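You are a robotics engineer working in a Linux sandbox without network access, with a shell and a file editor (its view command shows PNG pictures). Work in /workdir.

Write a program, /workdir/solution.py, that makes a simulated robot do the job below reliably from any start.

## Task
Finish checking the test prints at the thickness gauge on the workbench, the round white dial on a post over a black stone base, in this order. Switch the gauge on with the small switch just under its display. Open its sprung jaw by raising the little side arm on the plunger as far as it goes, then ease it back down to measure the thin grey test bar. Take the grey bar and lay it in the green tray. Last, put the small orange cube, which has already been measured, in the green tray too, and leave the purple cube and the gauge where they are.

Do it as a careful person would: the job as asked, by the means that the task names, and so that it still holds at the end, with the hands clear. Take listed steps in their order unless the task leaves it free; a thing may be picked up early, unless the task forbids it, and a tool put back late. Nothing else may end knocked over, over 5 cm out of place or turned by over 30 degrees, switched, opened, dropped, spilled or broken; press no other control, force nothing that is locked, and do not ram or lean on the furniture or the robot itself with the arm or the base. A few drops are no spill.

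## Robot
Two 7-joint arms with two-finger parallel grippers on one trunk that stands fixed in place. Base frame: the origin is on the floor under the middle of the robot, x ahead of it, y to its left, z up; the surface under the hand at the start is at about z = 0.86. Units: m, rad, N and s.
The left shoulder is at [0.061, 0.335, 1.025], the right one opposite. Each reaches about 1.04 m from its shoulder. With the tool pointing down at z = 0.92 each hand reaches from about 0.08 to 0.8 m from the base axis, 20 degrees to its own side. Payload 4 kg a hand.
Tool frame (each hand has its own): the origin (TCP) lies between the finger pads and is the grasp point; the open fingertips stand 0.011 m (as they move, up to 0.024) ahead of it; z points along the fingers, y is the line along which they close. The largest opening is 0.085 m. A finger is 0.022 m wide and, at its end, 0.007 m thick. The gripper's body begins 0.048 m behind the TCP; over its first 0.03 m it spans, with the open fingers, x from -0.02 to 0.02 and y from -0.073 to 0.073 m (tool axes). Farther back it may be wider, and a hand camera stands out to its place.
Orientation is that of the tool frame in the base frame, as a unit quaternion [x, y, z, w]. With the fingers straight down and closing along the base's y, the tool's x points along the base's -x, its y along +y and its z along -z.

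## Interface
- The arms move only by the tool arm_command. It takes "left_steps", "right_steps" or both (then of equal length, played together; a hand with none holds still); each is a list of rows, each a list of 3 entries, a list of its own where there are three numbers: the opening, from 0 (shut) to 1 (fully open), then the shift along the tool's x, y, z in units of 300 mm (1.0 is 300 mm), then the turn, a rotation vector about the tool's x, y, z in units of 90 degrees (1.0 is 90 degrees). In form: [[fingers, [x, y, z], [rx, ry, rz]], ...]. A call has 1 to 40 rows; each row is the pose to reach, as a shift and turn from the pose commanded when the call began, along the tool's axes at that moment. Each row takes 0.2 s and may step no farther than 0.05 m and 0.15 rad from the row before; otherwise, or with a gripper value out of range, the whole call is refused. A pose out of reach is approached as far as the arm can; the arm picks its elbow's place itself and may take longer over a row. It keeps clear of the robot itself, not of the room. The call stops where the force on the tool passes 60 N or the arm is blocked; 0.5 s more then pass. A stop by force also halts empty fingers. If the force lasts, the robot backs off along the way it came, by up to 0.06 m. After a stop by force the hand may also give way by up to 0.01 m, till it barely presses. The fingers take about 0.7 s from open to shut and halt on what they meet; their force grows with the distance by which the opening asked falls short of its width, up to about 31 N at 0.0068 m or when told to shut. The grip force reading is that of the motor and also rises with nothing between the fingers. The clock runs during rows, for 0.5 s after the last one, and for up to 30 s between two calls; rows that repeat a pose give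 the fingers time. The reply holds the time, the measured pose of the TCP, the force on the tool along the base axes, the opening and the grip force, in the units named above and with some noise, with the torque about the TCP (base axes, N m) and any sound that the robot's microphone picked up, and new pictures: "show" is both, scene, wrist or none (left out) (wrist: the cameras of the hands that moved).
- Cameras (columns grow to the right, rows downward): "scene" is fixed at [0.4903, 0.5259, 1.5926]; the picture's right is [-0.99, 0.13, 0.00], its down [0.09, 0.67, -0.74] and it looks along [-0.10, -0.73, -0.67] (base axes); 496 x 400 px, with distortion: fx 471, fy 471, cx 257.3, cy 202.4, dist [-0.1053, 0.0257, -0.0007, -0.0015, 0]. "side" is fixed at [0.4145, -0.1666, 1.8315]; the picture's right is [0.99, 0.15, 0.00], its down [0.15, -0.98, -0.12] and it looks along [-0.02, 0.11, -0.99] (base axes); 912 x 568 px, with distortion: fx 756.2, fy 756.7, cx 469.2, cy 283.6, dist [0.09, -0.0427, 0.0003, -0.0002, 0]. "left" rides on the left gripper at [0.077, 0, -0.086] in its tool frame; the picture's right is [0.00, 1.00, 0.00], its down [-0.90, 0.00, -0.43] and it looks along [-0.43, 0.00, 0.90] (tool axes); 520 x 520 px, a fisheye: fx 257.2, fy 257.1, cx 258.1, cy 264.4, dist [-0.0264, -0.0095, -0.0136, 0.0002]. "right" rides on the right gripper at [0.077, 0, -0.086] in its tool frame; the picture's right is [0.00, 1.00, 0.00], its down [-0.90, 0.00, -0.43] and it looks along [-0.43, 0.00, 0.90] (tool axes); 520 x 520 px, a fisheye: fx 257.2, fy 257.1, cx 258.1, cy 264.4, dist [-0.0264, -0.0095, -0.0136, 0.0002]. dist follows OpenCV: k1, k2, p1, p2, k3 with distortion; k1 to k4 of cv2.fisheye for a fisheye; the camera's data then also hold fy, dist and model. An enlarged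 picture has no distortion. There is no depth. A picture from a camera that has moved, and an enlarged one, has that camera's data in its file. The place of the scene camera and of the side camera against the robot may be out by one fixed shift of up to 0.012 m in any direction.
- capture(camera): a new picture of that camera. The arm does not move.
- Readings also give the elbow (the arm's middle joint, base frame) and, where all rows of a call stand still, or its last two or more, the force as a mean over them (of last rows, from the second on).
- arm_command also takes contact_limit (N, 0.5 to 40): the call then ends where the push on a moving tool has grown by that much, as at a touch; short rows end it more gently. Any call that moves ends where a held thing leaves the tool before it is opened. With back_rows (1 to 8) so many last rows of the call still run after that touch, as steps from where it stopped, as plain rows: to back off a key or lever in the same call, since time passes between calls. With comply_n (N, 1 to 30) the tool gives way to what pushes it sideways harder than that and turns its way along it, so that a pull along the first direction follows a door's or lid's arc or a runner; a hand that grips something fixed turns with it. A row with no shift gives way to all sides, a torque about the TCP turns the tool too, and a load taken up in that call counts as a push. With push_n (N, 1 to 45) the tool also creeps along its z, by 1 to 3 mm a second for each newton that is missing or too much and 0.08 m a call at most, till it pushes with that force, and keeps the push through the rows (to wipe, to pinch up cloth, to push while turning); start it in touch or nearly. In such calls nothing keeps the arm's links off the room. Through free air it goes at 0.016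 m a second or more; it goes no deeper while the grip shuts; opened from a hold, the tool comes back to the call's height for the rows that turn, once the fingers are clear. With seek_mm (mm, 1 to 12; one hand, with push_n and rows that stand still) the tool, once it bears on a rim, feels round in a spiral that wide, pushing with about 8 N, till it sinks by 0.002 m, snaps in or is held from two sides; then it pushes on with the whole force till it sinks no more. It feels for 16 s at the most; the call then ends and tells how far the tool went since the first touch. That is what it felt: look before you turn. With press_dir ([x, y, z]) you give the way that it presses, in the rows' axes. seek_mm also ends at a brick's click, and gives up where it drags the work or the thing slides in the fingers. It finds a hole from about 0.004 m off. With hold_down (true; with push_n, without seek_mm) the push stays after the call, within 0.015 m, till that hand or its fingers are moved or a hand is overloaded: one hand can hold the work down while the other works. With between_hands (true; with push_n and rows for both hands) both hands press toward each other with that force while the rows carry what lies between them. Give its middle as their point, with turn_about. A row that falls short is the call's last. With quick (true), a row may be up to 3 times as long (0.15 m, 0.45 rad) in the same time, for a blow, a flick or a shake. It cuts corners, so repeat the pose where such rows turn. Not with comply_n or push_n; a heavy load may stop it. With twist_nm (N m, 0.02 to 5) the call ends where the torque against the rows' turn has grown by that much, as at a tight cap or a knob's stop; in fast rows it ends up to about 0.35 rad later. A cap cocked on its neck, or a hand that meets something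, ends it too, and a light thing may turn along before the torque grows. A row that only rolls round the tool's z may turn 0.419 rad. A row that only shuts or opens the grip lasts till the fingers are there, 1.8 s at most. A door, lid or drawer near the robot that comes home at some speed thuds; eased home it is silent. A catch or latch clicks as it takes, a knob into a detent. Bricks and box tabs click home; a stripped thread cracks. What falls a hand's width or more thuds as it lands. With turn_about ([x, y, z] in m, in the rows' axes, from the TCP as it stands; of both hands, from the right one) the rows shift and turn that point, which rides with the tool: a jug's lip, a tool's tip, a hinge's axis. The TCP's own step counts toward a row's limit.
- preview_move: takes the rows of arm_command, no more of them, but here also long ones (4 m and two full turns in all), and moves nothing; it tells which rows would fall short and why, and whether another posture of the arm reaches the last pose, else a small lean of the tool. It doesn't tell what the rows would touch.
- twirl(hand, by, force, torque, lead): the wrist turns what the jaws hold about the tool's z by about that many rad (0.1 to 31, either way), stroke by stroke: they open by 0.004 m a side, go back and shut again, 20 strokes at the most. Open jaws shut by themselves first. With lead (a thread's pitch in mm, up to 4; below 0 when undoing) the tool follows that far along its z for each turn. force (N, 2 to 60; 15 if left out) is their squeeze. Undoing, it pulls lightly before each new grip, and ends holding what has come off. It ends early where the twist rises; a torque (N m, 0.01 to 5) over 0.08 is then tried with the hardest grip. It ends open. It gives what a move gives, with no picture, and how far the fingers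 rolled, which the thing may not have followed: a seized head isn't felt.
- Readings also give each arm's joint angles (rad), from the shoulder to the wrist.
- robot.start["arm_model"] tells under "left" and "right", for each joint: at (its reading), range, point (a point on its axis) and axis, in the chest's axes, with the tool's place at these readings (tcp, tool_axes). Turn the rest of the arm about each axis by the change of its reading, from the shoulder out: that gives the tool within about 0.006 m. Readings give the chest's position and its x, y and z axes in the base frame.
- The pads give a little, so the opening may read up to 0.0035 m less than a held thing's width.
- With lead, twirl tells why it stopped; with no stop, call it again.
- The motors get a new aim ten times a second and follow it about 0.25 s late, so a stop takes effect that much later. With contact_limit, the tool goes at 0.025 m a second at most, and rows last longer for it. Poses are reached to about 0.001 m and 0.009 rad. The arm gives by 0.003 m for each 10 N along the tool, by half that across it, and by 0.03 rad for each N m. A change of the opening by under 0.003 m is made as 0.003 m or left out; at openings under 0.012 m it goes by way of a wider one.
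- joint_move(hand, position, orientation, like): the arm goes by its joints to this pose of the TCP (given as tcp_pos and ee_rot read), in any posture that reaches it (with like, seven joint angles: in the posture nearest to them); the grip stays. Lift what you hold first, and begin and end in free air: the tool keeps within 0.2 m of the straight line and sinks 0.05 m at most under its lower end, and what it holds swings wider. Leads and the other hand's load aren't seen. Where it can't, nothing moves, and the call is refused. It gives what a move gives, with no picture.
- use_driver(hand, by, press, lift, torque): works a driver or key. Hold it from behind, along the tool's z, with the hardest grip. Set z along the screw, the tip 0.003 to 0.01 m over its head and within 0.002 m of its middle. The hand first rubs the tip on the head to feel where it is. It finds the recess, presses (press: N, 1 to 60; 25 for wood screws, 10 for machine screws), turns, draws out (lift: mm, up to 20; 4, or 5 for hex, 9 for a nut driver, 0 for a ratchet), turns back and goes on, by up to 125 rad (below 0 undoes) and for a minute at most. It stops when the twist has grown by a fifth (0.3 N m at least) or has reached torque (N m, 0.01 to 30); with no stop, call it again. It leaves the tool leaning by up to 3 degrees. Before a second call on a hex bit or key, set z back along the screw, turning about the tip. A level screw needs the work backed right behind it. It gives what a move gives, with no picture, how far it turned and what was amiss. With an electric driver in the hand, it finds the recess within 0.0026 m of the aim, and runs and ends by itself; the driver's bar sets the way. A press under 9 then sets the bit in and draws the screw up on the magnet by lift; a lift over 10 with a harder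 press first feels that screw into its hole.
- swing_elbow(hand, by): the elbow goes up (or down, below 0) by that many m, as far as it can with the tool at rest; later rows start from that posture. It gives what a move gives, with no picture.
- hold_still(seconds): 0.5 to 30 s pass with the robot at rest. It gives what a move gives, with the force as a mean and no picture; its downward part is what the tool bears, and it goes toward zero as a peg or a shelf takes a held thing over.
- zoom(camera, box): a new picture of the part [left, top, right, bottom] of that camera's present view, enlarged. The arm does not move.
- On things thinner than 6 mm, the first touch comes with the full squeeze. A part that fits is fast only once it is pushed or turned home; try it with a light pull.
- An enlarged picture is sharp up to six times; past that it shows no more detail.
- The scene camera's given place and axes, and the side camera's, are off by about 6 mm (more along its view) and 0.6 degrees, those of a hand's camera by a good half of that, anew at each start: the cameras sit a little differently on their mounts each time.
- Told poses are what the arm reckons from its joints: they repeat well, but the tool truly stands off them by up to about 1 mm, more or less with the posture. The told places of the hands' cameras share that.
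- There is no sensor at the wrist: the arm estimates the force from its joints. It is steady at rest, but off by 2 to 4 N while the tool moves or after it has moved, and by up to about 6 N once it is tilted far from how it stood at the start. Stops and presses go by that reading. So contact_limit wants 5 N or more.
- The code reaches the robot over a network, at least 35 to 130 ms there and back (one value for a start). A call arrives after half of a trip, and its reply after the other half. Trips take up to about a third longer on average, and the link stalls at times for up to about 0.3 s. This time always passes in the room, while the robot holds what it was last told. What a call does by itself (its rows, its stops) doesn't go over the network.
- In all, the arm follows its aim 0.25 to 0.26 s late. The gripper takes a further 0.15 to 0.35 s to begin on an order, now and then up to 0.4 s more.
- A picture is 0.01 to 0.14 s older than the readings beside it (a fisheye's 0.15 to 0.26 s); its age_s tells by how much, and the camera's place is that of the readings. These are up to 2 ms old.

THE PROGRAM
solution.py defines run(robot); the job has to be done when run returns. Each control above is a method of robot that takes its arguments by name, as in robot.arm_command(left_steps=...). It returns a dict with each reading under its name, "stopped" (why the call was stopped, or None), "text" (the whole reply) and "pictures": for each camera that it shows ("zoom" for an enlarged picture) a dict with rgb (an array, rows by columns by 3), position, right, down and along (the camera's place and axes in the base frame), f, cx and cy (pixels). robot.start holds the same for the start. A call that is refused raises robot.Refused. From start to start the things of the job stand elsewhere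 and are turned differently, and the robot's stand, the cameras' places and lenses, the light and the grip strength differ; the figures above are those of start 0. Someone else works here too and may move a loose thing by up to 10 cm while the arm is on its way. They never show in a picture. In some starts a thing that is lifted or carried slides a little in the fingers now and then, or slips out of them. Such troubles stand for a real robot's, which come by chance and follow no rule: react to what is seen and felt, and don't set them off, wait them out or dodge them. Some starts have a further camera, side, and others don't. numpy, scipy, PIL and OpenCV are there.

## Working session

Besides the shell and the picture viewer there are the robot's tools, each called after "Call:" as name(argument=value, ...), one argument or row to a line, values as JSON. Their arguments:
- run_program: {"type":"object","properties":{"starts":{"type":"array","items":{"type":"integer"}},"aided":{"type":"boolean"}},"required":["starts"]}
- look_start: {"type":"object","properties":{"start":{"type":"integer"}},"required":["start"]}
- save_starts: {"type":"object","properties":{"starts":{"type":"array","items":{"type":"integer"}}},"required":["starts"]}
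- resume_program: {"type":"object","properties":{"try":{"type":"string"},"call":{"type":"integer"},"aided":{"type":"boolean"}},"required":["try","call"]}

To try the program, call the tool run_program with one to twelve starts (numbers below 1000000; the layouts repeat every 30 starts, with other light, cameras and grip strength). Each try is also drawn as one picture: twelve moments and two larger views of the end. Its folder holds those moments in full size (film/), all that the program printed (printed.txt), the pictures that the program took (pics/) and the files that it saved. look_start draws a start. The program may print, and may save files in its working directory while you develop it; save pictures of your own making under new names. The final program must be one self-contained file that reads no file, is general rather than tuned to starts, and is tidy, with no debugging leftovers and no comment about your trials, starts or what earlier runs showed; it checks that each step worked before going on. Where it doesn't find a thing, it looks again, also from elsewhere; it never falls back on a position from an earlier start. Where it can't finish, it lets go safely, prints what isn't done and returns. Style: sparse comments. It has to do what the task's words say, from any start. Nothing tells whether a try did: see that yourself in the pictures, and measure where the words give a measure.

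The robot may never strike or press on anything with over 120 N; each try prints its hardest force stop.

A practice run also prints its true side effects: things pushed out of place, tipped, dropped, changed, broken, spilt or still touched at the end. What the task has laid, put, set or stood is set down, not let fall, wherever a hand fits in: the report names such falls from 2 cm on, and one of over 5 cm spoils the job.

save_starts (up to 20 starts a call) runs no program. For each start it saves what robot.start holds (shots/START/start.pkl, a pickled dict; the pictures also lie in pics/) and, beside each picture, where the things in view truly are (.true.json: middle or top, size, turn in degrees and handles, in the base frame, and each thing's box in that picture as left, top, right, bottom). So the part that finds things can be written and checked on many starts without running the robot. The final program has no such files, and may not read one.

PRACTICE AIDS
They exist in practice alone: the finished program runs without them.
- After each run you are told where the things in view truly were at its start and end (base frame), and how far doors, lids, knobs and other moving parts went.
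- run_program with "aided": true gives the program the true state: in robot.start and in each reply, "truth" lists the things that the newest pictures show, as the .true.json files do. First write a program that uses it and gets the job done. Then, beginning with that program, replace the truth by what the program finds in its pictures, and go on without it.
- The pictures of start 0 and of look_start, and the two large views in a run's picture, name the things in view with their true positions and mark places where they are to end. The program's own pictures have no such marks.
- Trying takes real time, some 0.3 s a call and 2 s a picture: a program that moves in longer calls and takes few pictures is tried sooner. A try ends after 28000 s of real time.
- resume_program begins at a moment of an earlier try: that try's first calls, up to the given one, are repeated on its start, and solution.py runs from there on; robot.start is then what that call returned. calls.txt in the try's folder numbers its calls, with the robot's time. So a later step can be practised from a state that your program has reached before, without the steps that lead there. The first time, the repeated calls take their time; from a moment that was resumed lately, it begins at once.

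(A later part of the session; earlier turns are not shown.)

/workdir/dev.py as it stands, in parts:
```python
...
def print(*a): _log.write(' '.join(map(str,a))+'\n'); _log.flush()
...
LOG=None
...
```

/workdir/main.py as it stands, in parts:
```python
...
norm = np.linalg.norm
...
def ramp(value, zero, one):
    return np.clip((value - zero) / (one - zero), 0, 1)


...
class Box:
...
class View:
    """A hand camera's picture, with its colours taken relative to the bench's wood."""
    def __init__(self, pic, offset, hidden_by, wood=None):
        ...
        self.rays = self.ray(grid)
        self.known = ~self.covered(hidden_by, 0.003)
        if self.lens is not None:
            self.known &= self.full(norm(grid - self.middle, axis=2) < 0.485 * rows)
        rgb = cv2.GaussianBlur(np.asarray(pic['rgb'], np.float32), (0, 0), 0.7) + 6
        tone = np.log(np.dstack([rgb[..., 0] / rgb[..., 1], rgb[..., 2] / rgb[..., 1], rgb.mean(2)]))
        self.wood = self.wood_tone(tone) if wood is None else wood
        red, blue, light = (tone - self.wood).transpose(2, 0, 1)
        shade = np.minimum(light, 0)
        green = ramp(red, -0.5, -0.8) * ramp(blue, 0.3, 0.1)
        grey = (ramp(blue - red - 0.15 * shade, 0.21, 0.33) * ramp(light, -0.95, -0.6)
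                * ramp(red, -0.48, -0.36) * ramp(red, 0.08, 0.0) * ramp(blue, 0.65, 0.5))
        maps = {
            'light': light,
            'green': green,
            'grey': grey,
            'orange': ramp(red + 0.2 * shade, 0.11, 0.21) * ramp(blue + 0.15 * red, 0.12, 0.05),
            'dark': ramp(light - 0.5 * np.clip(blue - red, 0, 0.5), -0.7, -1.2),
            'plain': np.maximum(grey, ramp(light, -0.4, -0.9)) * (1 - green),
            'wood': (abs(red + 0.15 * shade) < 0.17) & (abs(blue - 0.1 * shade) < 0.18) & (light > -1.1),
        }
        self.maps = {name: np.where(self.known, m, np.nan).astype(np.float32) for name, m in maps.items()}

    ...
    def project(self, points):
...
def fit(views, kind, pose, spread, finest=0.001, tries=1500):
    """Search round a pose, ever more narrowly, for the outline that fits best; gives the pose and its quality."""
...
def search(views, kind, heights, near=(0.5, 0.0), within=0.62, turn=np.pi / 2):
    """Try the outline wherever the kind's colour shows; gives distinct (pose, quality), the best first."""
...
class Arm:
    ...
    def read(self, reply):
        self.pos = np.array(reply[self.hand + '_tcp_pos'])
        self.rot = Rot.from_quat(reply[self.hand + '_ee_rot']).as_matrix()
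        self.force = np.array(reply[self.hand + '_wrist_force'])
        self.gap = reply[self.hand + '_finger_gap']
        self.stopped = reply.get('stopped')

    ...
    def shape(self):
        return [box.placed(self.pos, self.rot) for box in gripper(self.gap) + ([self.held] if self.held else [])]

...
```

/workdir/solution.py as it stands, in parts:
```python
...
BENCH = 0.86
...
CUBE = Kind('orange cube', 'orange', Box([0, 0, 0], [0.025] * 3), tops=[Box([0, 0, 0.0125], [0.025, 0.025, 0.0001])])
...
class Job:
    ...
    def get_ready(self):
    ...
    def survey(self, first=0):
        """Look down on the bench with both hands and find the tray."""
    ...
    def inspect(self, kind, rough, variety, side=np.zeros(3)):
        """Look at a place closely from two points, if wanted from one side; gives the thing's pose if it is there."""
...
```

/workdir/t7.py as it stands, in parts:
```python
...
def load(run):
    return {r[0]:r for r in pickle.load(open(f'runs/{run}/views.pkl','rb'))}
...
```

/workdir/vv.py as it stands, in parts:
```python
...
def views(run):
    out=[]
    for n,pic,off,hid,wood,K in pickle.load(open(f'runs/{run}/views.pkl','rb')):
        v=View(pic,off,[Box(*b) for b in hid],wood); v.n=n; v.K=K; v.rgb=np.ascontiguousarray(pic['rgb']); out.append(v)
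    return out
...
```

View /workdir/runs/026_start120/film.png

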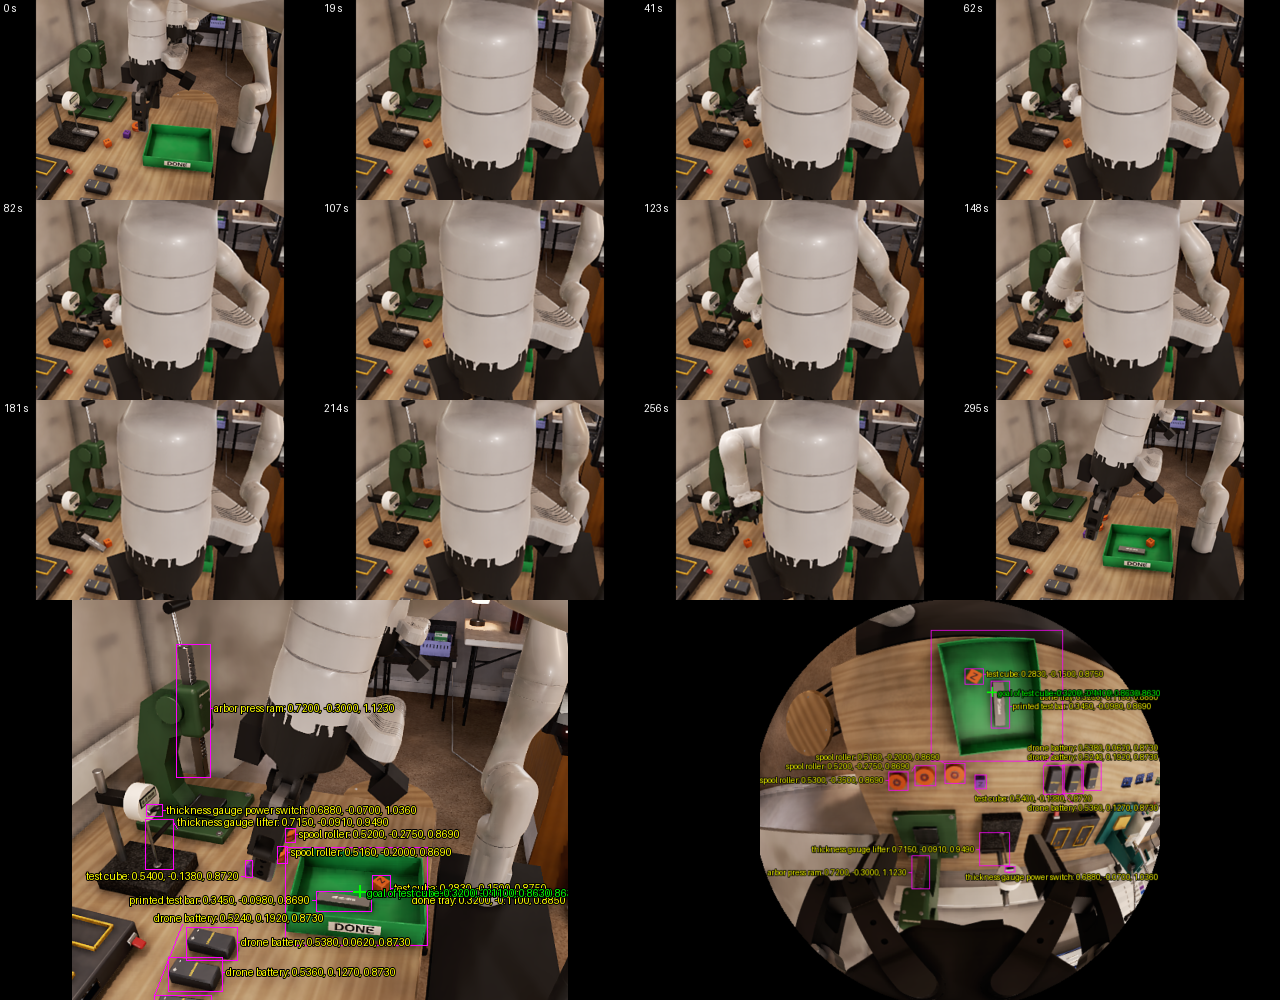

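View /workdir/runs/026_start351/film.png

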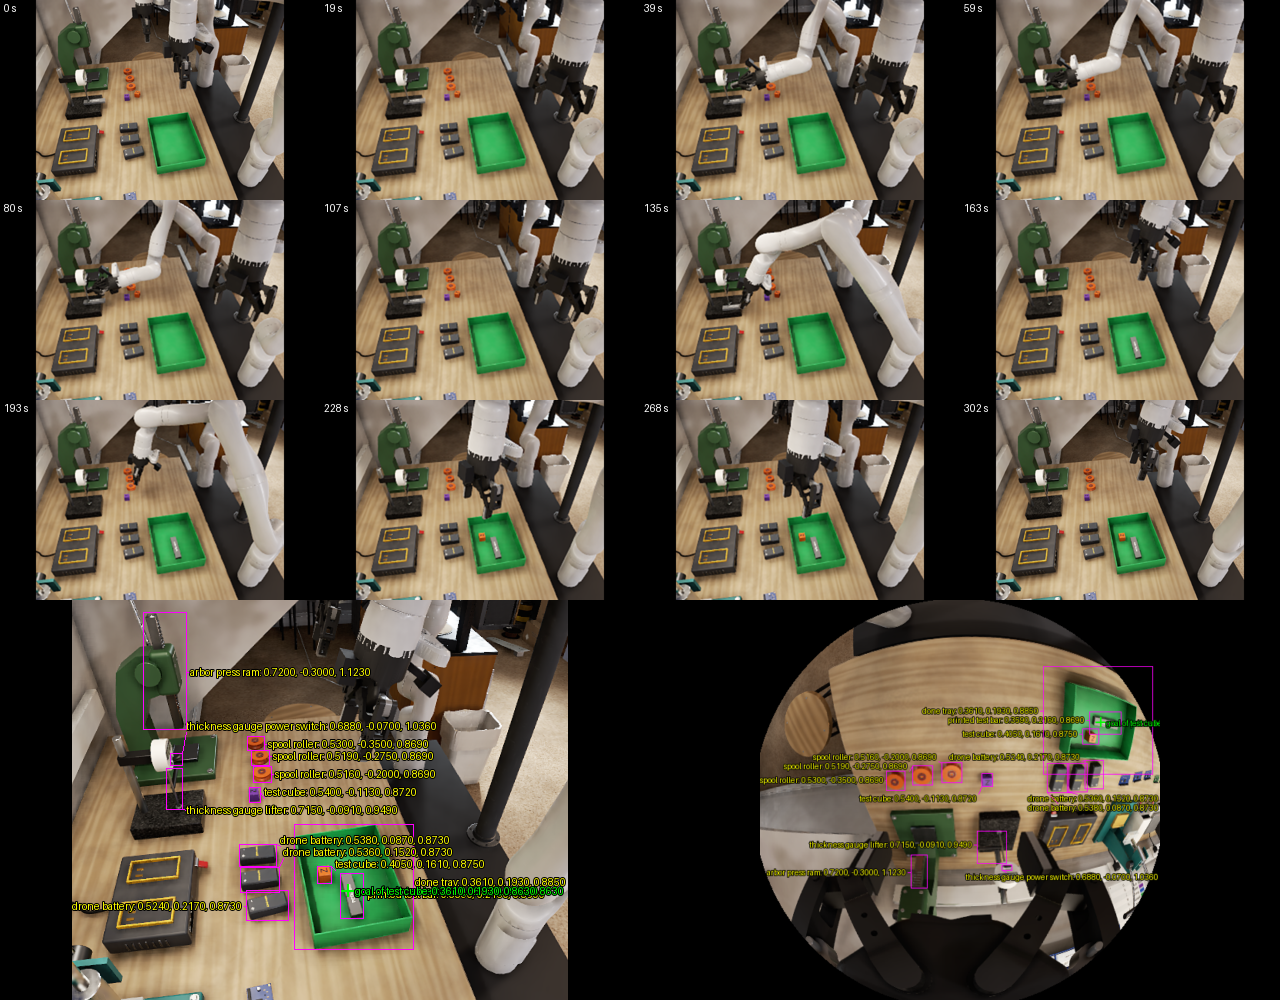

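```bash
cd /workdir && ls runs/026_start351 runs/026_start351/pics | head -70; sed -n 85,191p runs/026_start351/calls.txt | cut -c1-130
```

```text
runs/026_start351:
calls.txt
film
film.png
pics
printed.txt
solution.py

runs/026_start351/pics:
000_left.json
000_left.png
000_right.json
000_right.png
000_scene.json
000_scene.png
000_side.json
000_side.png
007_left.json
007_left.png
008_zoom.json
008_zoom.png
012_right.json
012_right.png
013_zoom.json
013_zoom.png
021_right.json
021_right.png
022_zoom.json
022_zoom.png
026_right.json
026_right.png
027_zoom.json
027_zoom.png
028_zoom.json
028_zoom.png
038_right.json
038_right.png
039_zoom.json
039_zoom.png
040_zoom.json
040_zoom.png
063_right.json
063_right.png
064_zoom.json
064_zoom.png
065_zoom.json
065_zoom.png
073_left.json
073_left.png
074_right.json
074_right.png
079_right.json
079_right.png
080_zoom.json
080_zoom.png
082_right.json
082_right.png
083_zoom.json
083_zoom.png
089_left.json
089_left.png
090_zoom.json
090_zoom.png
101_left.json
101_left.png
112_left.json
112_left.png
113_right.json
113_right.png
114_left.json
85 147.1 s arm_command
86 148.7 s arm_command
87 150.8 s arm_command
88 152.7 s arm_command
89 153.7 s arm_command
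90 157.2 s arm_command
91 160.1 s arm_command
92 160.2 s capture
93 160.2 s capture
94 162.7 s capture
95 162.7 s capture
96 167.4 s arm_command
97 167.4 s preview_move
98 169.8 s arm_command
99 169.8 s capture
100 169.9 s zoom
101 171.8 s arm_command
102 171.9 s capture
103 172.0 s zoom
104 179.0 s arm_command
105 179.1 s preview_move
106 179.1 s preview_move
107 183.7 s arm_command
108 183.7 s capture
109 183.8 s zoom
110 185.7 s arm_command
111 186.6 s arm_command
112 189.2 s arm_command
113 190.9 s arm_command
114 193.4 s arm_command
115 193.7 s preview_move
116 197.4 s arm_command
117 197.4 s capture
118 199.1 s arm_command
119 202.7 s arm_command
120 204.3 s arm_command
121 206.0 s arm_command
122 207.8 s arm_command
123 208.8 s arm_command
124 211.1 s arm_command
125 214.0 s arm_command
126 214.0 s capture
127 214.1 s capture
128 215.5 s capture
129 215.6 s capture
130 220.5 s arm_command
131 220.5 s preview_move
132 222.3 s arm_command
133 222.3 s capture
134 222.4 s zoom
135 223.7 s arm_command
136 223.8 s capture
137 223.8 s zoom
138 227.8 s arm_command
139 229.5 s arm_command
140 229.5 s capture
141 229.6 s capture
142 235.6 s arm_command
143 235.7 s preview_move
144 239.4 s arm_command
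145 239.4 s capture
146 239.5 s zoom
147 240.7 s arm_command
148 240.8 s capture
149 240.8 s zoom
150 247.2 s arm_command
151 250.1 s arm_command
152 250.2 s capture
153 250.3 s capture
154 253.6 s capture
155 253.7 s capture
156 258.8 s arm_command
157 258.8 s preview_move
158 260.6 s arm_command
159 260.6 s capture
160 260.7 s zoom
161 261.9 s arm_command
162 262.0 s capture
163 262.1 s zoom
164 265.6 s arm_command
165 267.5 s arm_command
166 267.6 s capture
167 267.6 s capture
168 273.9 s arm_command
169 274.0 s preview_move
170 276.1 s arm_command
171 276.2 s capture
172 276.3 s zoom
173 277.3 s arm_command
174 277.4 s capture
175 277.5 s zoom
176 280.9 s arm_command
177 284.2 s arm_command
178 284.2 s capture
179 284.3 s capture
180 292.3 s arm_command
181 292.4 s preview_move
182 294.1 s arm_command
183 294.1 s capture
184 294.2 s zoom
185 295.2 s arm_command
186 295.2 s capture
187 295.3 s zoom
188 299.4 s arm_command
189 301.5 s arm_command
190 301.6 s capture
191 301.7 s capture
```

```bash
cd /workdir && ls runs/026_start351/pics | grep png | tail -42 | tr '\n' ' '; python3 - <<'E'
import glob,cv2,numpy as np
fs=sorted(glob.glob('runs/026_start351/pics/*.png'))
fs=[f for f in fs if int(f.split('/')[-1][:3])>140][:20]
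ims=[]
for f in fs:
    im=cv2.resize(cv2.imread(f),(320,320)); cv2.putText(im,f.split('/')[-1][:-4],(4,16),0,0.6,(0,255,255),2); ims.append(im)
while len(ims)%5: ims.append(ims[0]*0)
cv2.imwrite('/tmp/m.png',np.vstack([np.hstack(ims[i:i+5]) for i in range(0,len(ims),5)]))
E
```

```text
121_zoom.png 124_right.png 125_zoom.png 131_left.png 132_zoom.png 141_left.png 151_left.png 152_right.png 153_left.png 155_right.png 159_left.png 160_zoom.png 162_left.png 163_zoom.png 167_left.png 168_right.png 172_left.png 173_zoom.png 176_left.png 177_zoom.png 180_left.png 181_right.png 182_left.png 184_right.png 188_left.png 189_zoom.png 191_left.png 192_zoom.png 196_left.png 197_right.png 201_left.png 202_zoom.png 204_left.png 205_zoom.png 209_left.png 210_right.png 214_left.png 215_zoom.png 217_left.png 218_zoom.png 222_left.png 223_right.png 
```

View /tmp/m.png

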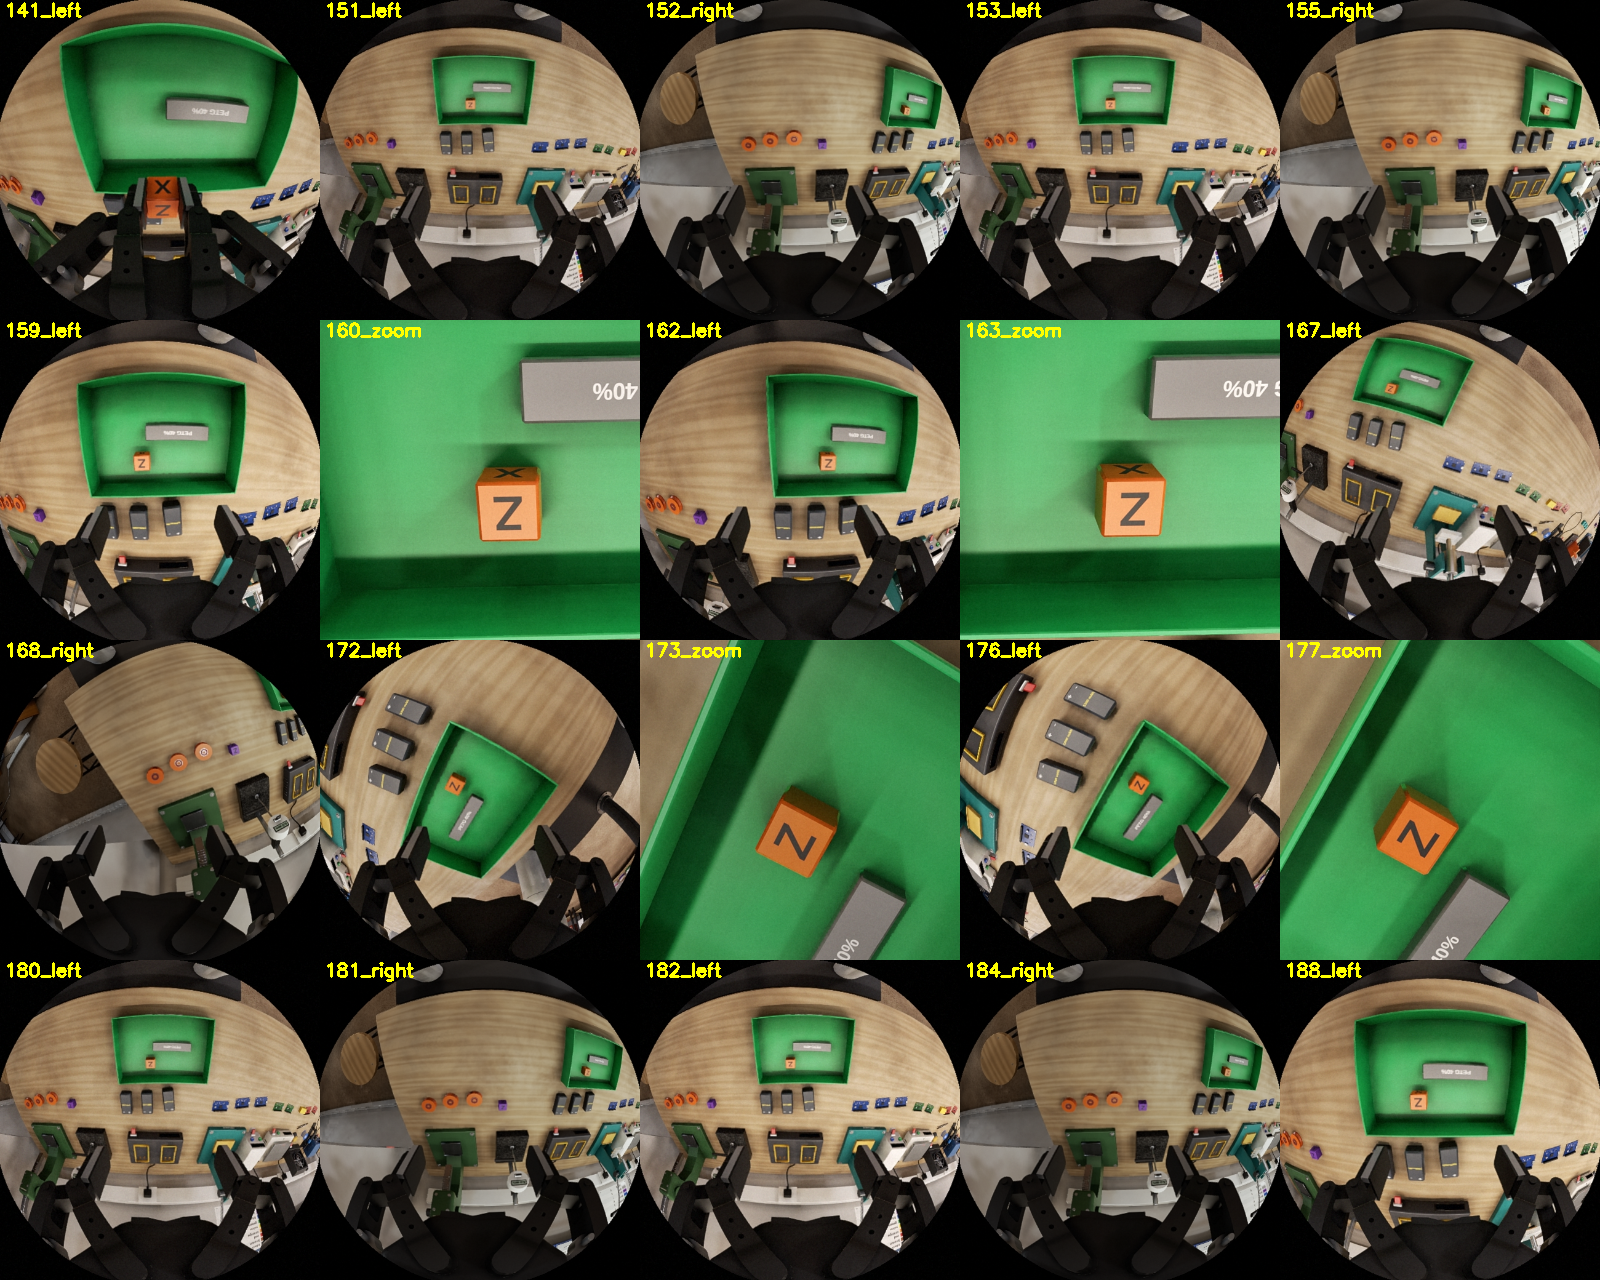

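```bash
cd /workdir && cat > t351.py <<'E'
import sys,json,cv2,numpy as np,importlib
M=importlib.import_module(sys.argv[1])
np.set_printoptions(suppress=True,precision=3,linewidth=200)
d='runs/026_start351/pics/'
def pic(n):
    j=json.load(open(d+n+'.json')); j['rgb']=cv2.imread(d+n+'.png')[...,::-1].copy(); return j
c=np.array([0.405,0.161,0.8755]); true=np.r_[c,np.radians(-88),0,0]
out=[]
for a,b in ('151_left',None),('152_right',None),('159_left','160_zoom'),('162_left','163_zoom'),('172_left','173_zoom'):
    v=M.View(pic(a),np.zeros(3),[])
    if b: v=M.View(pic(b),np.zeros(3),[],v.wood)
    p,q=M.fit([v],M.CUBE,true,[.01,.01,.005,.1,0,0])
    u=v.project(p[:3]+[0.008,0.0,0.0125]).astype(int)
    rgb=pic(b or a)['rgb']; px=rgb[u[1],u[0]]+6.
    print(a,q,p[:3],'rgb',px,'wood',v.wood,'tone',np.log([px[0]/px[1],px[2]/px[1],px.mean()])-v.wood)
    r=70 if b else 20
    crop=lambda im:cv2.resize(im[u[1]-r:u[1]+r,u[0]-r:u[0]+r],(240,240),interpolation=cv2.INTER_NEAREST)
    out.append(np.vstack([crop(rgb[...,::-1].copy()),crop(cv2.cvtColor((np.nan_to_num(v.maps['orange'])*255).astype('uint8'),cv2.COLOR_GRAY2BGR))]))
cv2.imwrite('/tmp/m.png',np.hstack(out))
E
python3 t351.py main; ls *.py
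```

```text
151_left 0.42227064088317656 [0.4   0.157 0.87 ] rgb [160. 107.  74.] wood [ 0.175 -0.288  4.928] tone [ 0.228 -0.081 -0.195]
152_right 0.5684409558450791 [0.402 0.154 0.864] rgb [223. 166. 120.] wood [ 0.165 -0.288  4.878] tone [ 0.13  -0.036  0.256]
159_left 0.6416913532735424 [0.406 0.161 0.87 ] rgb [250. 181. 128.] wood [ 0.172 -0.283  5.071] tone [ 0.151 -0.063  0.156]
162_left 0.4991640457936719 [0.406 0.164 0.87 ] rgb [252. 183. 128.] wood [ 0.189 -0.296  4.957] tone [ 0.131 -0.061  0.278]
172_left 0.9999999999867989 [0.404 0.159 0.87 ] rgb [200. 118.  57.] wood [ 0.173 -0.285  4.961] tone [ 0.354 -0.443 -0.132]
aided.py
col.py
data.py
dev.py
devside.py
devtumble.py
devwall.py
kin.py
lib.py
main.py
main_v1.py
main_v2.py
main_v3.py
main_v4.py
main_v5.py
main_v6.py
mont.py
see.py
show.py
solution.py
t1.py
t2.py
t3.py
t351.py
t4.py
t5.py
t6.py
t7.py
t8.py
t9.py
tab.py
tv.py
v.py
vv.py
```

View /tmp/m.png

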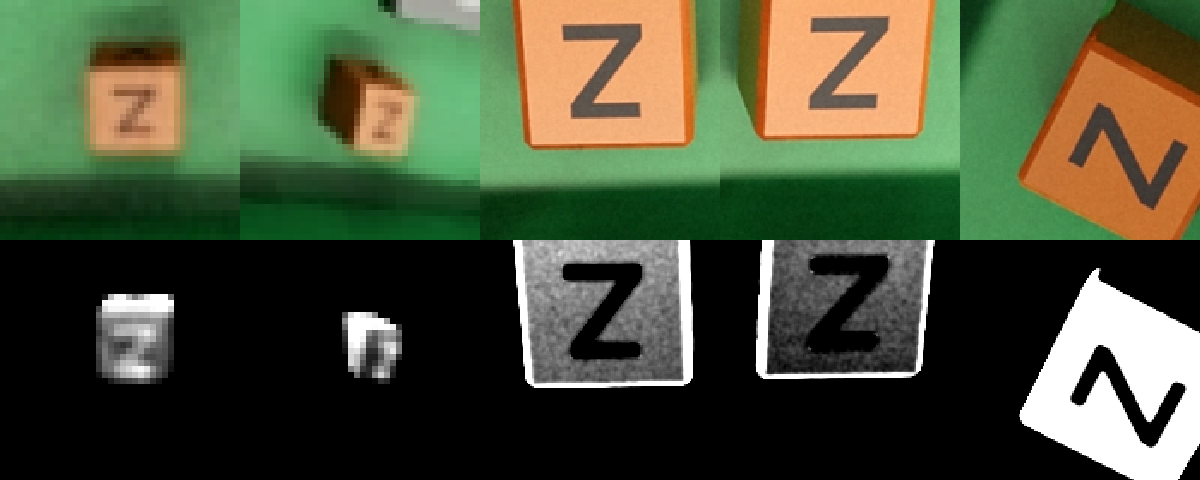

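```bash
cd /workdir && ls -t t*.py /tmp/*.py 2>/dev/null | head -8; cat t9.py | head -50; ls runs | wc -l; ls runs/*/views.pkl | wc -l
```

```text
t351.py
t9.py
t8.py
t7.py
t6.py
/tmp/ed.py
/tmp/a.py
t5.py
import sys,re,importlib,pickle,numpy as np
M=importlib.import_module(sys.argv[1])
for run in sys.argv[2:]:
    byn={r[0]:r for r in pickle.load(open(f'{run}/views.pkl','rb'))}
    log=open(f'{run}/log.txt').read()
    ns=[int(n) for n in re.findall(r'\[(\d+)\] search orange',log)]
    if len(ns)<2: continue
    mk=lambda r:M.View(r[1],r[2],[M.Box(*b) for b in r[3]],r[4])
    n=ns[0]; c=np.array(byn[ns[1]][5]['orange']['centre'])
    f=M.search([mk(byn[n-1]),mk(byn[n])],M.CUBE,(0.0125,0.0125))
    d=[np.linalg.norm(p[:2]-c[:2])<0.02 for p,q in f]
    g=M.search([mk(byn[ns[1]-3]),mk(byn[ns[1]])],M.CUBE,(0.006,0.055),c,0.06)
    print(run[5:],'true %.2f false %.2f close %.2f'%(max([q for (p,q),k in zip(f,d) if k]+[0]),max([q for (p,q),k in zip(f,d) if not k]+[0]),g[0][1]))
83
55
```

```bash
cd /workdir && python3 - <<'E'
s=open('main.py').read()
a="'orange': ramp(red + 0.2 * shade, 0.11, 0.21) * ramp(blue + 0.15 * red, 0.12, 0.05),"
b="'orange': ramp(red + 0.2 * shade + 0.35 * glare, 0.11, 0.21) * ramp(blue + 0.15 * red, 0.12, 0.05),"
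assert s.count(a)==1; s=s.replace(a,b)
a="shade = np.minimum(light, 0)\n"; b="shade, glare = np.minimum(light, 0), np.maximum(light, 0)\n"
assert s.count(a)==1; s=s.replace(a,b)
open('cand.py','w').write(s)
E
python3 t351.py cand
R=$(ls -d runs/016_* runs/022_* runs/025_*)
(python3 t9.py main $R > /tmp/a.txt 2>&1 &  python3 t9.py cand $R > /tmp/b.txt 2>&1; wait); paste /tmp/a.txt <(cut -d' ' -f2- /tmp/b.txt)
```

```text
151_left 0.6876699117906102 [0.401 0.158 0.87 ] rgb [157. 105.  75.] wood [ 0.175 -0.288  4.928] tone [ 0.227 -0.048 -0.207]
152_right 0.7323304512855002 [0.402 0.154 0.867] rgb [234. 176. 129.] wood [ 0.165 -0.288  4.878] tone [ 0.12  -0.023  0.313]
159_left 0.8375840507152862 [0.401 0.163 0.882] rgb [106.  92.  82.] wood [ 0.172 -0.283  5.071] tone [-0.03   0.168 -0.535]
162_left 0.8102948862131935 [0.403 0.163 0.873] rgb [195. 144. 110.] wood [ 0.189 -0.296  4.957] tone [0.114 0.027 0.052]
172_left 0.9999999999867989 [0.404 0.159 0.87 ] rgb [200. 118.  57.] wood [ 0.173 -0.285  4.961] tone [ 0.354 -0.443 -0.132]
016_start0 true 0.69 false 0.47 close 1.00	true 0.71 false 0.47 close 0.99
016_start1 true 0.71 false 0.46 close 0.98	true 0.71 false 0.46 close 0.98
016_start22 true 0.85 false 0.50 close 0.99	true 0.85 false 0.50 close 1.00
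016_start28 true 0.77 false 0.45 close 0.99	true 0.80 false 0.45 close 0.98
016_start5 true 0.65 false 0.41 close 0.98	true 0.67 false 0.41 close 0.99
016_start53 true 0.91 false 0.45 close 1.00	true 0.91 false 0.45 close 0.97
022_start62 true 0.65 false 0.47 close 0.98	true 0.69 false 0.47 close 1.00
022_start63 true 0.84 false 0.52 close 0.99	true 0.85 false 0.51 close 1.00
022_start64 true 0.74 false 0.48 close 1.00	true 0.76 false 0.48 close 0.99
022_start66 true 0.84 false 0.45 close 0.98	true 0.90 false 0.46 close 1.00
022_start67 true 0.85 false 0.45 close 1.00	true 0.88 false 0.45 close 1.00
022_start68 true 0.79 false 0.46 close 0.99	true 0.83 false 0.46 close 1.00
022_start69 true 0.89 false 0.45 close 0.99	true 0.88 false 0.45 close 0.99
022_start75 true 0.81 false 0.46 close 0.99	true 0.79 false 0.46 close 0.99
022_start77 true 0.91 false 0.45 close 0.99	true 0.90 false 0.45 close 0.99
022_start84 true 0.73 false 0.43 close 0.99	true 0.74 false 0.43 close 0.99
025_start1 true 0.71 false 0.44 close 0.98	true 0.71 false 0.44 close 0.98
025_start14 true 0.85 false 0.47 close 0.98	true 0.85 false 0.48 close 1.00
025_start53 true 0.90 false 0.50 close 0.96	true 0.90 false 0.50 close 0.99
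025_start77 true 0.91 false 0.43 close 1.00	true 0.93 false 0.44 close 1.00
```

```bash
cd /workdir && cat > t10.py <<'E'
import sys,glob,importlib,pickle,numpy as np
M=importlib.import_module(sys.argv[1])
qs=[]
for run in sorted(glob.glob('runs/016_*')+glob.glob('runs/022_*')+glob.glob('runs/025_*')):
    for r in pickle.load(open(f'{run}/views.pkl','rb')):
        if r[4] is None or 'thickness gauge lifter' not in r[5]: continue
        g=np.array(r[5]['thickness gauge lifter']['centre']); c=np.array([g[0]-0.199,g[1]-0.109,0.869])
        pic=r[1]
        if pic['along'][2]>-0.6: continue
        cam=np.array([pic['right'],pic['down'],pic['along']])@(c-pic['position'])
        u=cam[:2]/cam[2]*pic['f']+[pic['cx'],pic['cy']]; m=0.022/cam[2]*pic['f']
        if cam[2]<0 or (u<m).any() or (u>np.array(pic['rgb'].shape[1::-1])-m).any(): continue
        v=M.View(pic,r[2],[M.Box(*b) for b in r[3]],r[4])
        f=[(p,q) for p,q in M.search([v],M.CUBE,(0.006,0.055),c,0.025)]
        if f:
            p,q=M.fit([v],M.CUBE,f[0][0],[0.014,0.014,0.014,0.3,0.35,0.5])
            if np.linalg.norm(p[:2]-r[5]['orange']['centre'][:2])>0.03: qs.append(round(q,2))
print(sys.argv[1],sorted(qs))
E
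(python3 t10.py main & python3 t10.py cand; wait)
python3 - <<'E'
import glob,cv2,numpy as np
rows=[]
for d,lo in ('runs/026_start384',118),('runs/026_start252',150):
    fs=[f for f in sorted(glob.glob(d+'/pics/*.png')) if int(f.split('/')[-1][:3])>=lo and 'zoom' not in f][:7]
    ims=[]
    for f in fs:
        im=cv2.resize(cv2.imread(f),(260,260)); cv2.putText(im,f.split('/')[-1][:-4],(4,16),0,0.6,(0,255,255),2); ims.append(im)
    rows.append(np.hstack(ims))
cv2.imwrite('/tmp/m.png',np.vstack(rows))
E
```

```text
cand [0.47, 0.58, 0.58, 0.58, 0.6, 0.61, 0.61, 0.62, 0.63, 0.65, 0.65, 0.7, 0.7, 0.72, 0.74, 0.74, 0.74, 0.75, 0.77, 0.77, 0.78, 0.83, 0.84, 0.84, 0.85, 0.89, 0.89]
main [0.53, 0.58, 0.59, 0.59, 0.6, 0.61, 0.61, 0.61, 0.62, 0.62, 0.63, 0.68, 0.7, 0.72, 0.73, 0.75, 0.77, 0.8, 0.8, 0.81, 0.82, 0.82, 0.83, 0.84, 0.84, 0.88, 0.89]
```

View /tmp/m.png

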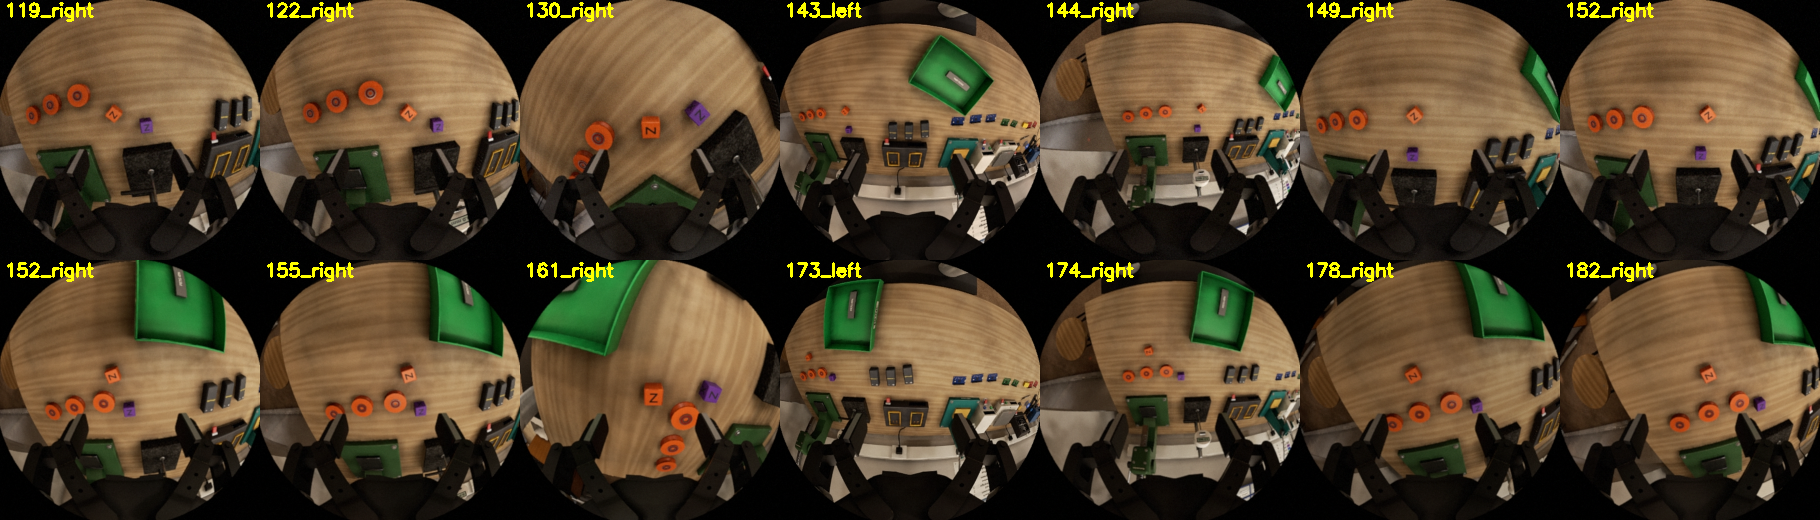

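```bash
cd /workdir && cat > t11.py <<'E'
import sys,glob,re,importlib,pickle,numpy as np
np.set_printoptions(suppress=True,precision=3,linewidth=200)
M=importlib.import_module(sys.argv[1])
def inview(pic,c,r):
    cam=np.array([pic['right'],pic['down'],pic['along']])@(c-pic['position'])
    u=cam[:2]/cam[2]*pic['f']+[pic['cx'],pic['cy']]; m=r/cam[2]*pic['f']
    return not(cam[2]<0 or (u<m).any() or (u>np.array(pic['rgb'].shape[1::-1])-m).any())
mk=lambda r:M.View(r[1],r[2],[M.Box(*b) for b in r[3]],r[4])
for run in sorted(glob.glob('runs/0[12]*/views.pkl')):
    byn={r[0]:r for r in pickle.load(open(run,'rb'))}
    for n,r in byn.items():
        o=byn.get(n-3)
        if r[4] is None or o is None or o[4] is None or 'thickness gauge lifter' not in r[5] or r[1]['along'][2]>-0.6: continue
        if not 0.06<np.linalg.norm(np.subtract(r[1]['position'],o[1]['position']))<0.08: continue
        g=np.array(r[5]['thickness gauge lifter']['centre']); c=np.array([g[0]-0.199,g[1]-0.109,0.869])
        if not(inview(r[1],c,0.022) and inview(o[1],c,0.022)): continue
        vs=[mk(o),mk(r)]
        f=[x for x in M.search(vs,M.CUBE,(0.006,0.055),c,0.025) if np.linalg.norm(x[0][:2]-c[:2])<0.025]
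        if not f: continue
        p,q=M.fit(vs,M.CUBE,f[0][0],[0.014,0.014,0.014,0.3,0.35,0.5])
        p2,q2=M.fit(vs,M.CUBE,np.r_[p[:4],0,0],[0.01,0.01,0.012,0.8,0,0])
        print(run[5:-10],n,'free %.2f'%q,p[:3]-c,np.degrees(p[4:]).round(),'flat %.2f'%q2,p2[:3]-c)
E
python3 t11.py cand; grep -h "fit orange cube" runs/01[0-9]*/log.txt runs/02*/log.txt | awk '{print $6}' | sort -n | uniq -c | tr '\n' ';'
```

```text
      1 0.00;      1 0.19;      1 0.48;      1 0.50;      1 0.53;      1 0.60;      1 0.72;      2 0.74;      1 0.75;      1 0.76;      1 0.78;      1 0.80;      1 0.82;      2 0.83;      1 0.84;      1 0.86;      2 0.87;      4 0.88;      1 0.89;      3 0.90;      6 0.91;      9 0.92;      9 0.93;     22 0.94;     11 0.95;     15 0.96;     27 0.97;     31 0.98;     64 0.99;     55 1.00;
```

```bash
cd /workdir && cat > devroll.py <<'E'

def _scenario(robot):
    job=Job(robot); job.get_ready()
    c=LOG.known['thickness gauge lifter']['centre']; job.gauge=np.array([c[0],c[1]+0.021,BENCH,0,0,0])
    for k,(dx,dy) in enumerate([(-0.199,-0.109),(-0.196,-0.184),(-0.185,-0.259),(-0.199,-0.109)]):
        job.survey(); job.first_seen={}
        r=np.array([c[0]+dx,c[1]+dy,0.8725,0,0,0])
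        p=job.inspect(CUBE,r,k>0); print('ROLLER',k,None if p is None else p-r)
_run=_scenario
E
cat cand.py dev.py devroll.py > solution.py
```

```text
(no output)
```

Call:
run_program(
  starts=[351,384,6],
  aided=true,
)

```text
start 351: the program ran to its end; ended at 73 s after 60 calls; force stops 0; side effects: none; picture: runs/027_start351/film.png
truly, at the start (base frame, m): thickness gauge power switch middle [0.688, -0.07, 1.026], turned to -24.0 degrees (shut -24.0, open 24.0); thickness gauge lifter middle [0.715, -0.091, 0.96], slid to 0.0115 (shut 0.0, open 0.05); printed test bar middle [0.691, -0.075, 0.901], turned 180.0 degrees; done tray top [0.361, 0.193, 0.863], turned -88.0 degrees; test cube middle [0.487, -0.13, 0.872], turned -109.0 degrees; done tray middle [0.361, 0.193, 0.885], turned -88.0 degrees; spool roller middle [0.516, -0.2, 0.869], turned -94.0 degrees; test cube middle [0.54, -0.113, 0.872], turned -90.0 degrees; spool roller middle [0.519, -0.275, 0.869], turned -96.0 degrees; arbor press ram middle [0.72, -0.3, 1.123], slid to -0.0 (shut 0.0, open 0.07); drone battery middle [0.524, 0.217, 0.873], turned -82.0 degrees; drone battery middle [0.536, 0.152, 0.873], turned -88.0 degrees; spool roller middle [0.53, -0.35, 0.869], turned -85.0 degrees; drone battery middle [0.538, 0.087, 0.873], turned -90.0 degrees; arbor press lever middle [0.769, -0.375, 1.259], turned to -0.0 degrees (shut 0.0, open 95.0); thickness gauge middle [0.74, -0.07, 0.98], turned -90.0 degrees
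truly, at the end (base frame, m): thickness gauge power switch middle [0.688, -0.07, 1.026], turned to -24.0 degrees (shut -24.0, open 24.0); thickness gauge lifter middle [0.715, -0.091, 0.96], slid to 0.0115 (shut 0.0, open 0.05); printed test bar middle [0.691, -0.075, 0.901], turned 180.0 degrees; done tray top [0.361, 0.193, 0.863], turned -88.0 degrees; test cube middle [0.487, -0.13, 0.872], turned -109.0 degrees; spool roller middle [0.516, -0.2, 0.869], turned -94.0 degrees; spool roller middle [0.519, -0.275, 0.869], turned -96.0 degrees; spool roller middle [0.53, -0.35, 0.869], turned -85.0 degrees; test cube middle [0.54, -0.113, 0.872], turned -90.0 degrees; arbor press ram middle [0.72, -0.3, 1.123], slid to -0.0 (shut 0.0, open 0.07); thickness gauge middle [0.74, -0.07, 0.98], turned -90.0 degrees; drone battery middle [0.538, 0.087, 0.873], turned -90.0 degrees; arbor press lever middle [0.769, -0.375, 1.259], turned to -0.0 degrees (shut 0.0, open 95.0); drone battery charger power switch middle [0.653, 0.102, 0.883], turned to -24.0 degrees (shut -24.0, open 24.0); done tray middle [0.361, 0.193, 0.885], turned -88.0 degrees; drone battery middle [0.536, 0.152, 0.873], turned -88.0 degrees
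truly, parts that move: thickness gauge power switch turns from -24 (shut) to 24 (open) degrees: -24 at the start, -24 to -24 on the way, -24 at the end; thickness gauge lifter slides from 0 (shut) to 50 (open) mm: 11.5 at the start, 11.5 to 11.5 on the way, 11.5 at the end; arbor press ram slides from 0 (shut) to 70 (open) mm: -0 at the start, -0 to -0 on the way, -0 at the end; arbor press lever turns from 0 (shut) to 95 (open) degrees: -0 at the start, -0 to -0 on the way, -0 at the end; drone battery charger power switch turns from -24 (shut) to 24 (open) degrees: -24 at the start, -24 to -24 on the way, -24 at the end

start 384: the program ran to its end; ended at 71 s after 60 calls; force stops 0; side effects: none; picture: runs/027_start384/film.png
truly, at the start (base frame, m): thickness gauge power switch middle [0.688, -0.07, 1.026], turned to -24.0 degrees (shut -24.0, open 24.0); thickness gauge lifter middle [0.715, -0.091, 0.96], slid to 0.0115 (shut 0.0, open 0.05); printed test bar middle [0.691, -0.075, 0.901], turned 180.0 degrees; done tray top [0.358, 0.33, 0.863], turned -116.0 degrees; test cube middle [0.568, -0.132, 0.872], turned -48.0 degrees; spool roller middle [0.516, -0.2, 0.869], turned -94.0 degrees; spool roller middle [0.52, -0.275, 0.869], turned -96.0 degrees; spool roller middle [0.53, -0.35, 0.869], turned -85.0 degrees; arbor press ram middle [0.72, -0.3, 1.123], slid to -0.0 (shut 0.0, open 0.07); test cube middle [0.604, -0.07, 0.872], turned -90.0 degrees; done tray middle [0.358, 0.33, 0.885], turned -116.0 degrees; wire drawer middle [0.368, -0.18, 0.739], slid to 0.0 (shut 0.0, open 0.34); thickness gauge middle [0.74, -0.07, 0.98], turned -90.0 degrees; drone battery middle [0.602, 0.13, 0.873], turned -90.0 degrees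; drone battery middle [0.6, 0.195, 0.873], turned -88.0 degrees; drone battery middle [0.588, 0.26, 0.873], turned -82.0 degrees
truly, at the end (base frame, m): thickness gauge power switch middle [0.688, -0.07, 1.026], turned to -24.0 degrees (shut -24.0, open 24.0); thickness gauge lifter middle [0.715, -0.091, 0.96], slid to 0.0115 (shut 0.0, open 0.05); printed test bar middle [0.691, -0.075, 0.901], turned 180.0 degrees; done tray top [0.358, 0.33, 0.863], turned -116.0 degrees; test cube middle [0.568, -0.132, 0.872], turned -48.0 degrees; spool roller middle [0.516, -0.2, 0.869], turned -94.0 degrees; spool roller middle [0.52, -0.275, 0.869], turned -96.0 degrees; spool roller middle [0.53, -0.35, 0.869], turned -85.0 degrees; arbor press ram middle [0.72, -0.3, 1.123], slid to -0.0 (shut 0.0, open 0.07); test cube middle [0.604, -0.07, 0.872], turned -90.0 degrees; thickness gauge middle [0.74, -0.07, 0.98], turned -90.0 degrees; wire drawer middle [0.368, -0.18, 0.739], slid to 0.0 (shut 0.0, open 0.34); done tray middle [0.358, 0.33, 0.885], turned -116.0 degrees; arbor press lever middle [0.769, -0.374, 1.259], turned to -0.0 degrees (shut 0.0, open 95.0); drone battery charger power switch middle [0.653, 0.102, 0.883], turned to -24.0 degrees (shut -24.0, open 24.0); drone battery middle [0.602, 0.13, 0.873], turned -90.0 degrees
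truly, parts that move: thickness gauge power switch turns from -24 (shut) to 24 (open) degrees: -24 at the start, -24 to -24 on the way, -24 at the end; thickness gauge lifter slides from 0 (shut) to 50 (open) mm: 11.5 at the start, 11.5 to 11.5 on the way, 11.5 at the end; arbor press ram slides from 0 (shut) to 70 (open) mm: -0 at the start, -0 to -0 on the way, -0 at the end; wire drawer slides from 0 (shut) to 340 (open) mm: 0 at the start, 0 to 0 on the way, 0 at the end; arbor press lever turns from 0 (shut) to 95 (open) degrees: -0 at the start, -0 to -0 on the way, -0 at the end; drone battery charger power switch turns from -24 (shut) to 24 (open) degrees: -24 at the start, -24 to -24 on the way, -24 at the end; servos drawer slides from 0 (shut) to 340 (open) mm: 0 at the start, 0 to 0 on the way, 0 at the end

start 6: the program ran to its end; ended at 80 s after 60 calls; force stops 0; side effects: none; picture: runs/027_start6/film.png
truly, at the start (base frame, m): thickness gauge power switch middle [0.738, -0.07, 1.026], turned to -24.0 degrees (shut -24.0, open 24.0); thickness gauge lifter middle [0.765, -0.091, 0.96], slid to 0.0115 (shut 0.0, open 0.05); printed test bar middle [0.741, -0.075, 0.901], turned 180.0 degrees; done tray top [0.367, -0.084, 0.863], turned 114.0 degrees; test cube middle [0.551, 0.061, 0.872], turned 57.0 degrees; drone battery middle [0.525, 0.195, 0.873], turned -88.0 degrees; drone battery middle [0.527, 0.13, 0.873], turned -90.0 degrees; drone battery middle [0.513, 0.26, 0.873], turned -82.0 degrees; done tray middle [0.367, -0.084, 0.885], turned 114.0 degrees; test cube middle [0.529, -0.07, 0.872], turned -90.0 degrees; drone battery charger power switch middle [0.703, 0.102, 0.883], turned to -24.0 degrees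 (shut -24.0, open 24.0); spool roller middle [0.566, -0.2, 0.869], turned -94.0 degrees; finished sensor board middle [0.597, 0.4, 0.864], turned -85.0 degrees; spool roller middle [0.569, -0.275, 0.869], turned -96.0 degrees; spool roller middle [0.58, -0.35, 0.869], turned -85.0 degrees; drone battery charger middle [0.79, 0.18, 0.889], turned -90.0 degrees
truly, at the end (base frame, m): thickness gauge power switch middle [0.738, -0.07, 1.026], turned to -24.0 degrees (shut -24.0, open 24.0); thickness gauge lifter middle [0.765, -0.091, 0.96], slid to 0.0115 (shut 0.0, open 0.05); printed test bar middle [0.741, -0.075, 0.901], turned 180.0 degrees; done tray top [0.367, -0.084, 0.863], turned 114.0 degrees; test cube middle [0.551, 0.061, 0.872], turned 57.0 degrees; spool roller middle [0.566, -0.2, 0.869], turned -94.0 degrees; spool roller middle [0.569, -0.275, 0.869], turned -96.0 degrees; spool roller middle [0.58, -0.35, 0.869], turned -85.0 degrees; test cube middle [0.529, -0.07, 0.872], turned -90.0 degrees; arbor press ram middle [0.77, -0.3, 1.123], slid to -0.0 (shut 0.0, open 0.07); done tray middle [0.367, -0.084, 0.885], turned 114.0 degrees; thickness gauge middle [0.79, -0.07, 0.98], turned -90.0 degrees; arbor press lever middle [0.819, -0.375, 1.259], turned to -0.0 degrees (shut 0.0, open 95.0); drone battery charger power switch middle [0.703, 0.102, 0.883], turned to -24.0 degrees (shut -24.0, open 24.0); drone battery middle [0.527, 0.13, 0.873], turned -90.0 degrees; drone battery middle [0.513, 0.26, 0.873], turned -82.0 degrees
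truly, parts that move: thickness gauge power switch turns from -24 (shut) to 24 (open) degrees: -24 at the start, -24 to -24 on the way, -24 at the end; thickness gauge lifter slides from 0 (shut) to 50 (open) mm: 11.5 at the start, 11.5 to 11.5 on the way, 11.5 at the end; drone battery charger power switch turns from -24 (shut) to 24 (open) degrees: -24 at the start, -24 to -24 on the way, -24 at the end; wire drawer slides from 0 (shut) to 340 (open) mm: 0 at the start, 0 to 0 on the way, 0 at the end; arbor press ram slides from 0 (shut) to 70 (open) mm: -0 at the start, -0 to -0 on the way, -0 at the end; arbor press lever turns from 0 (shut) to 95 (open) degrees: -0 at the start, -0 to -0 on the way, -0 at the end
```

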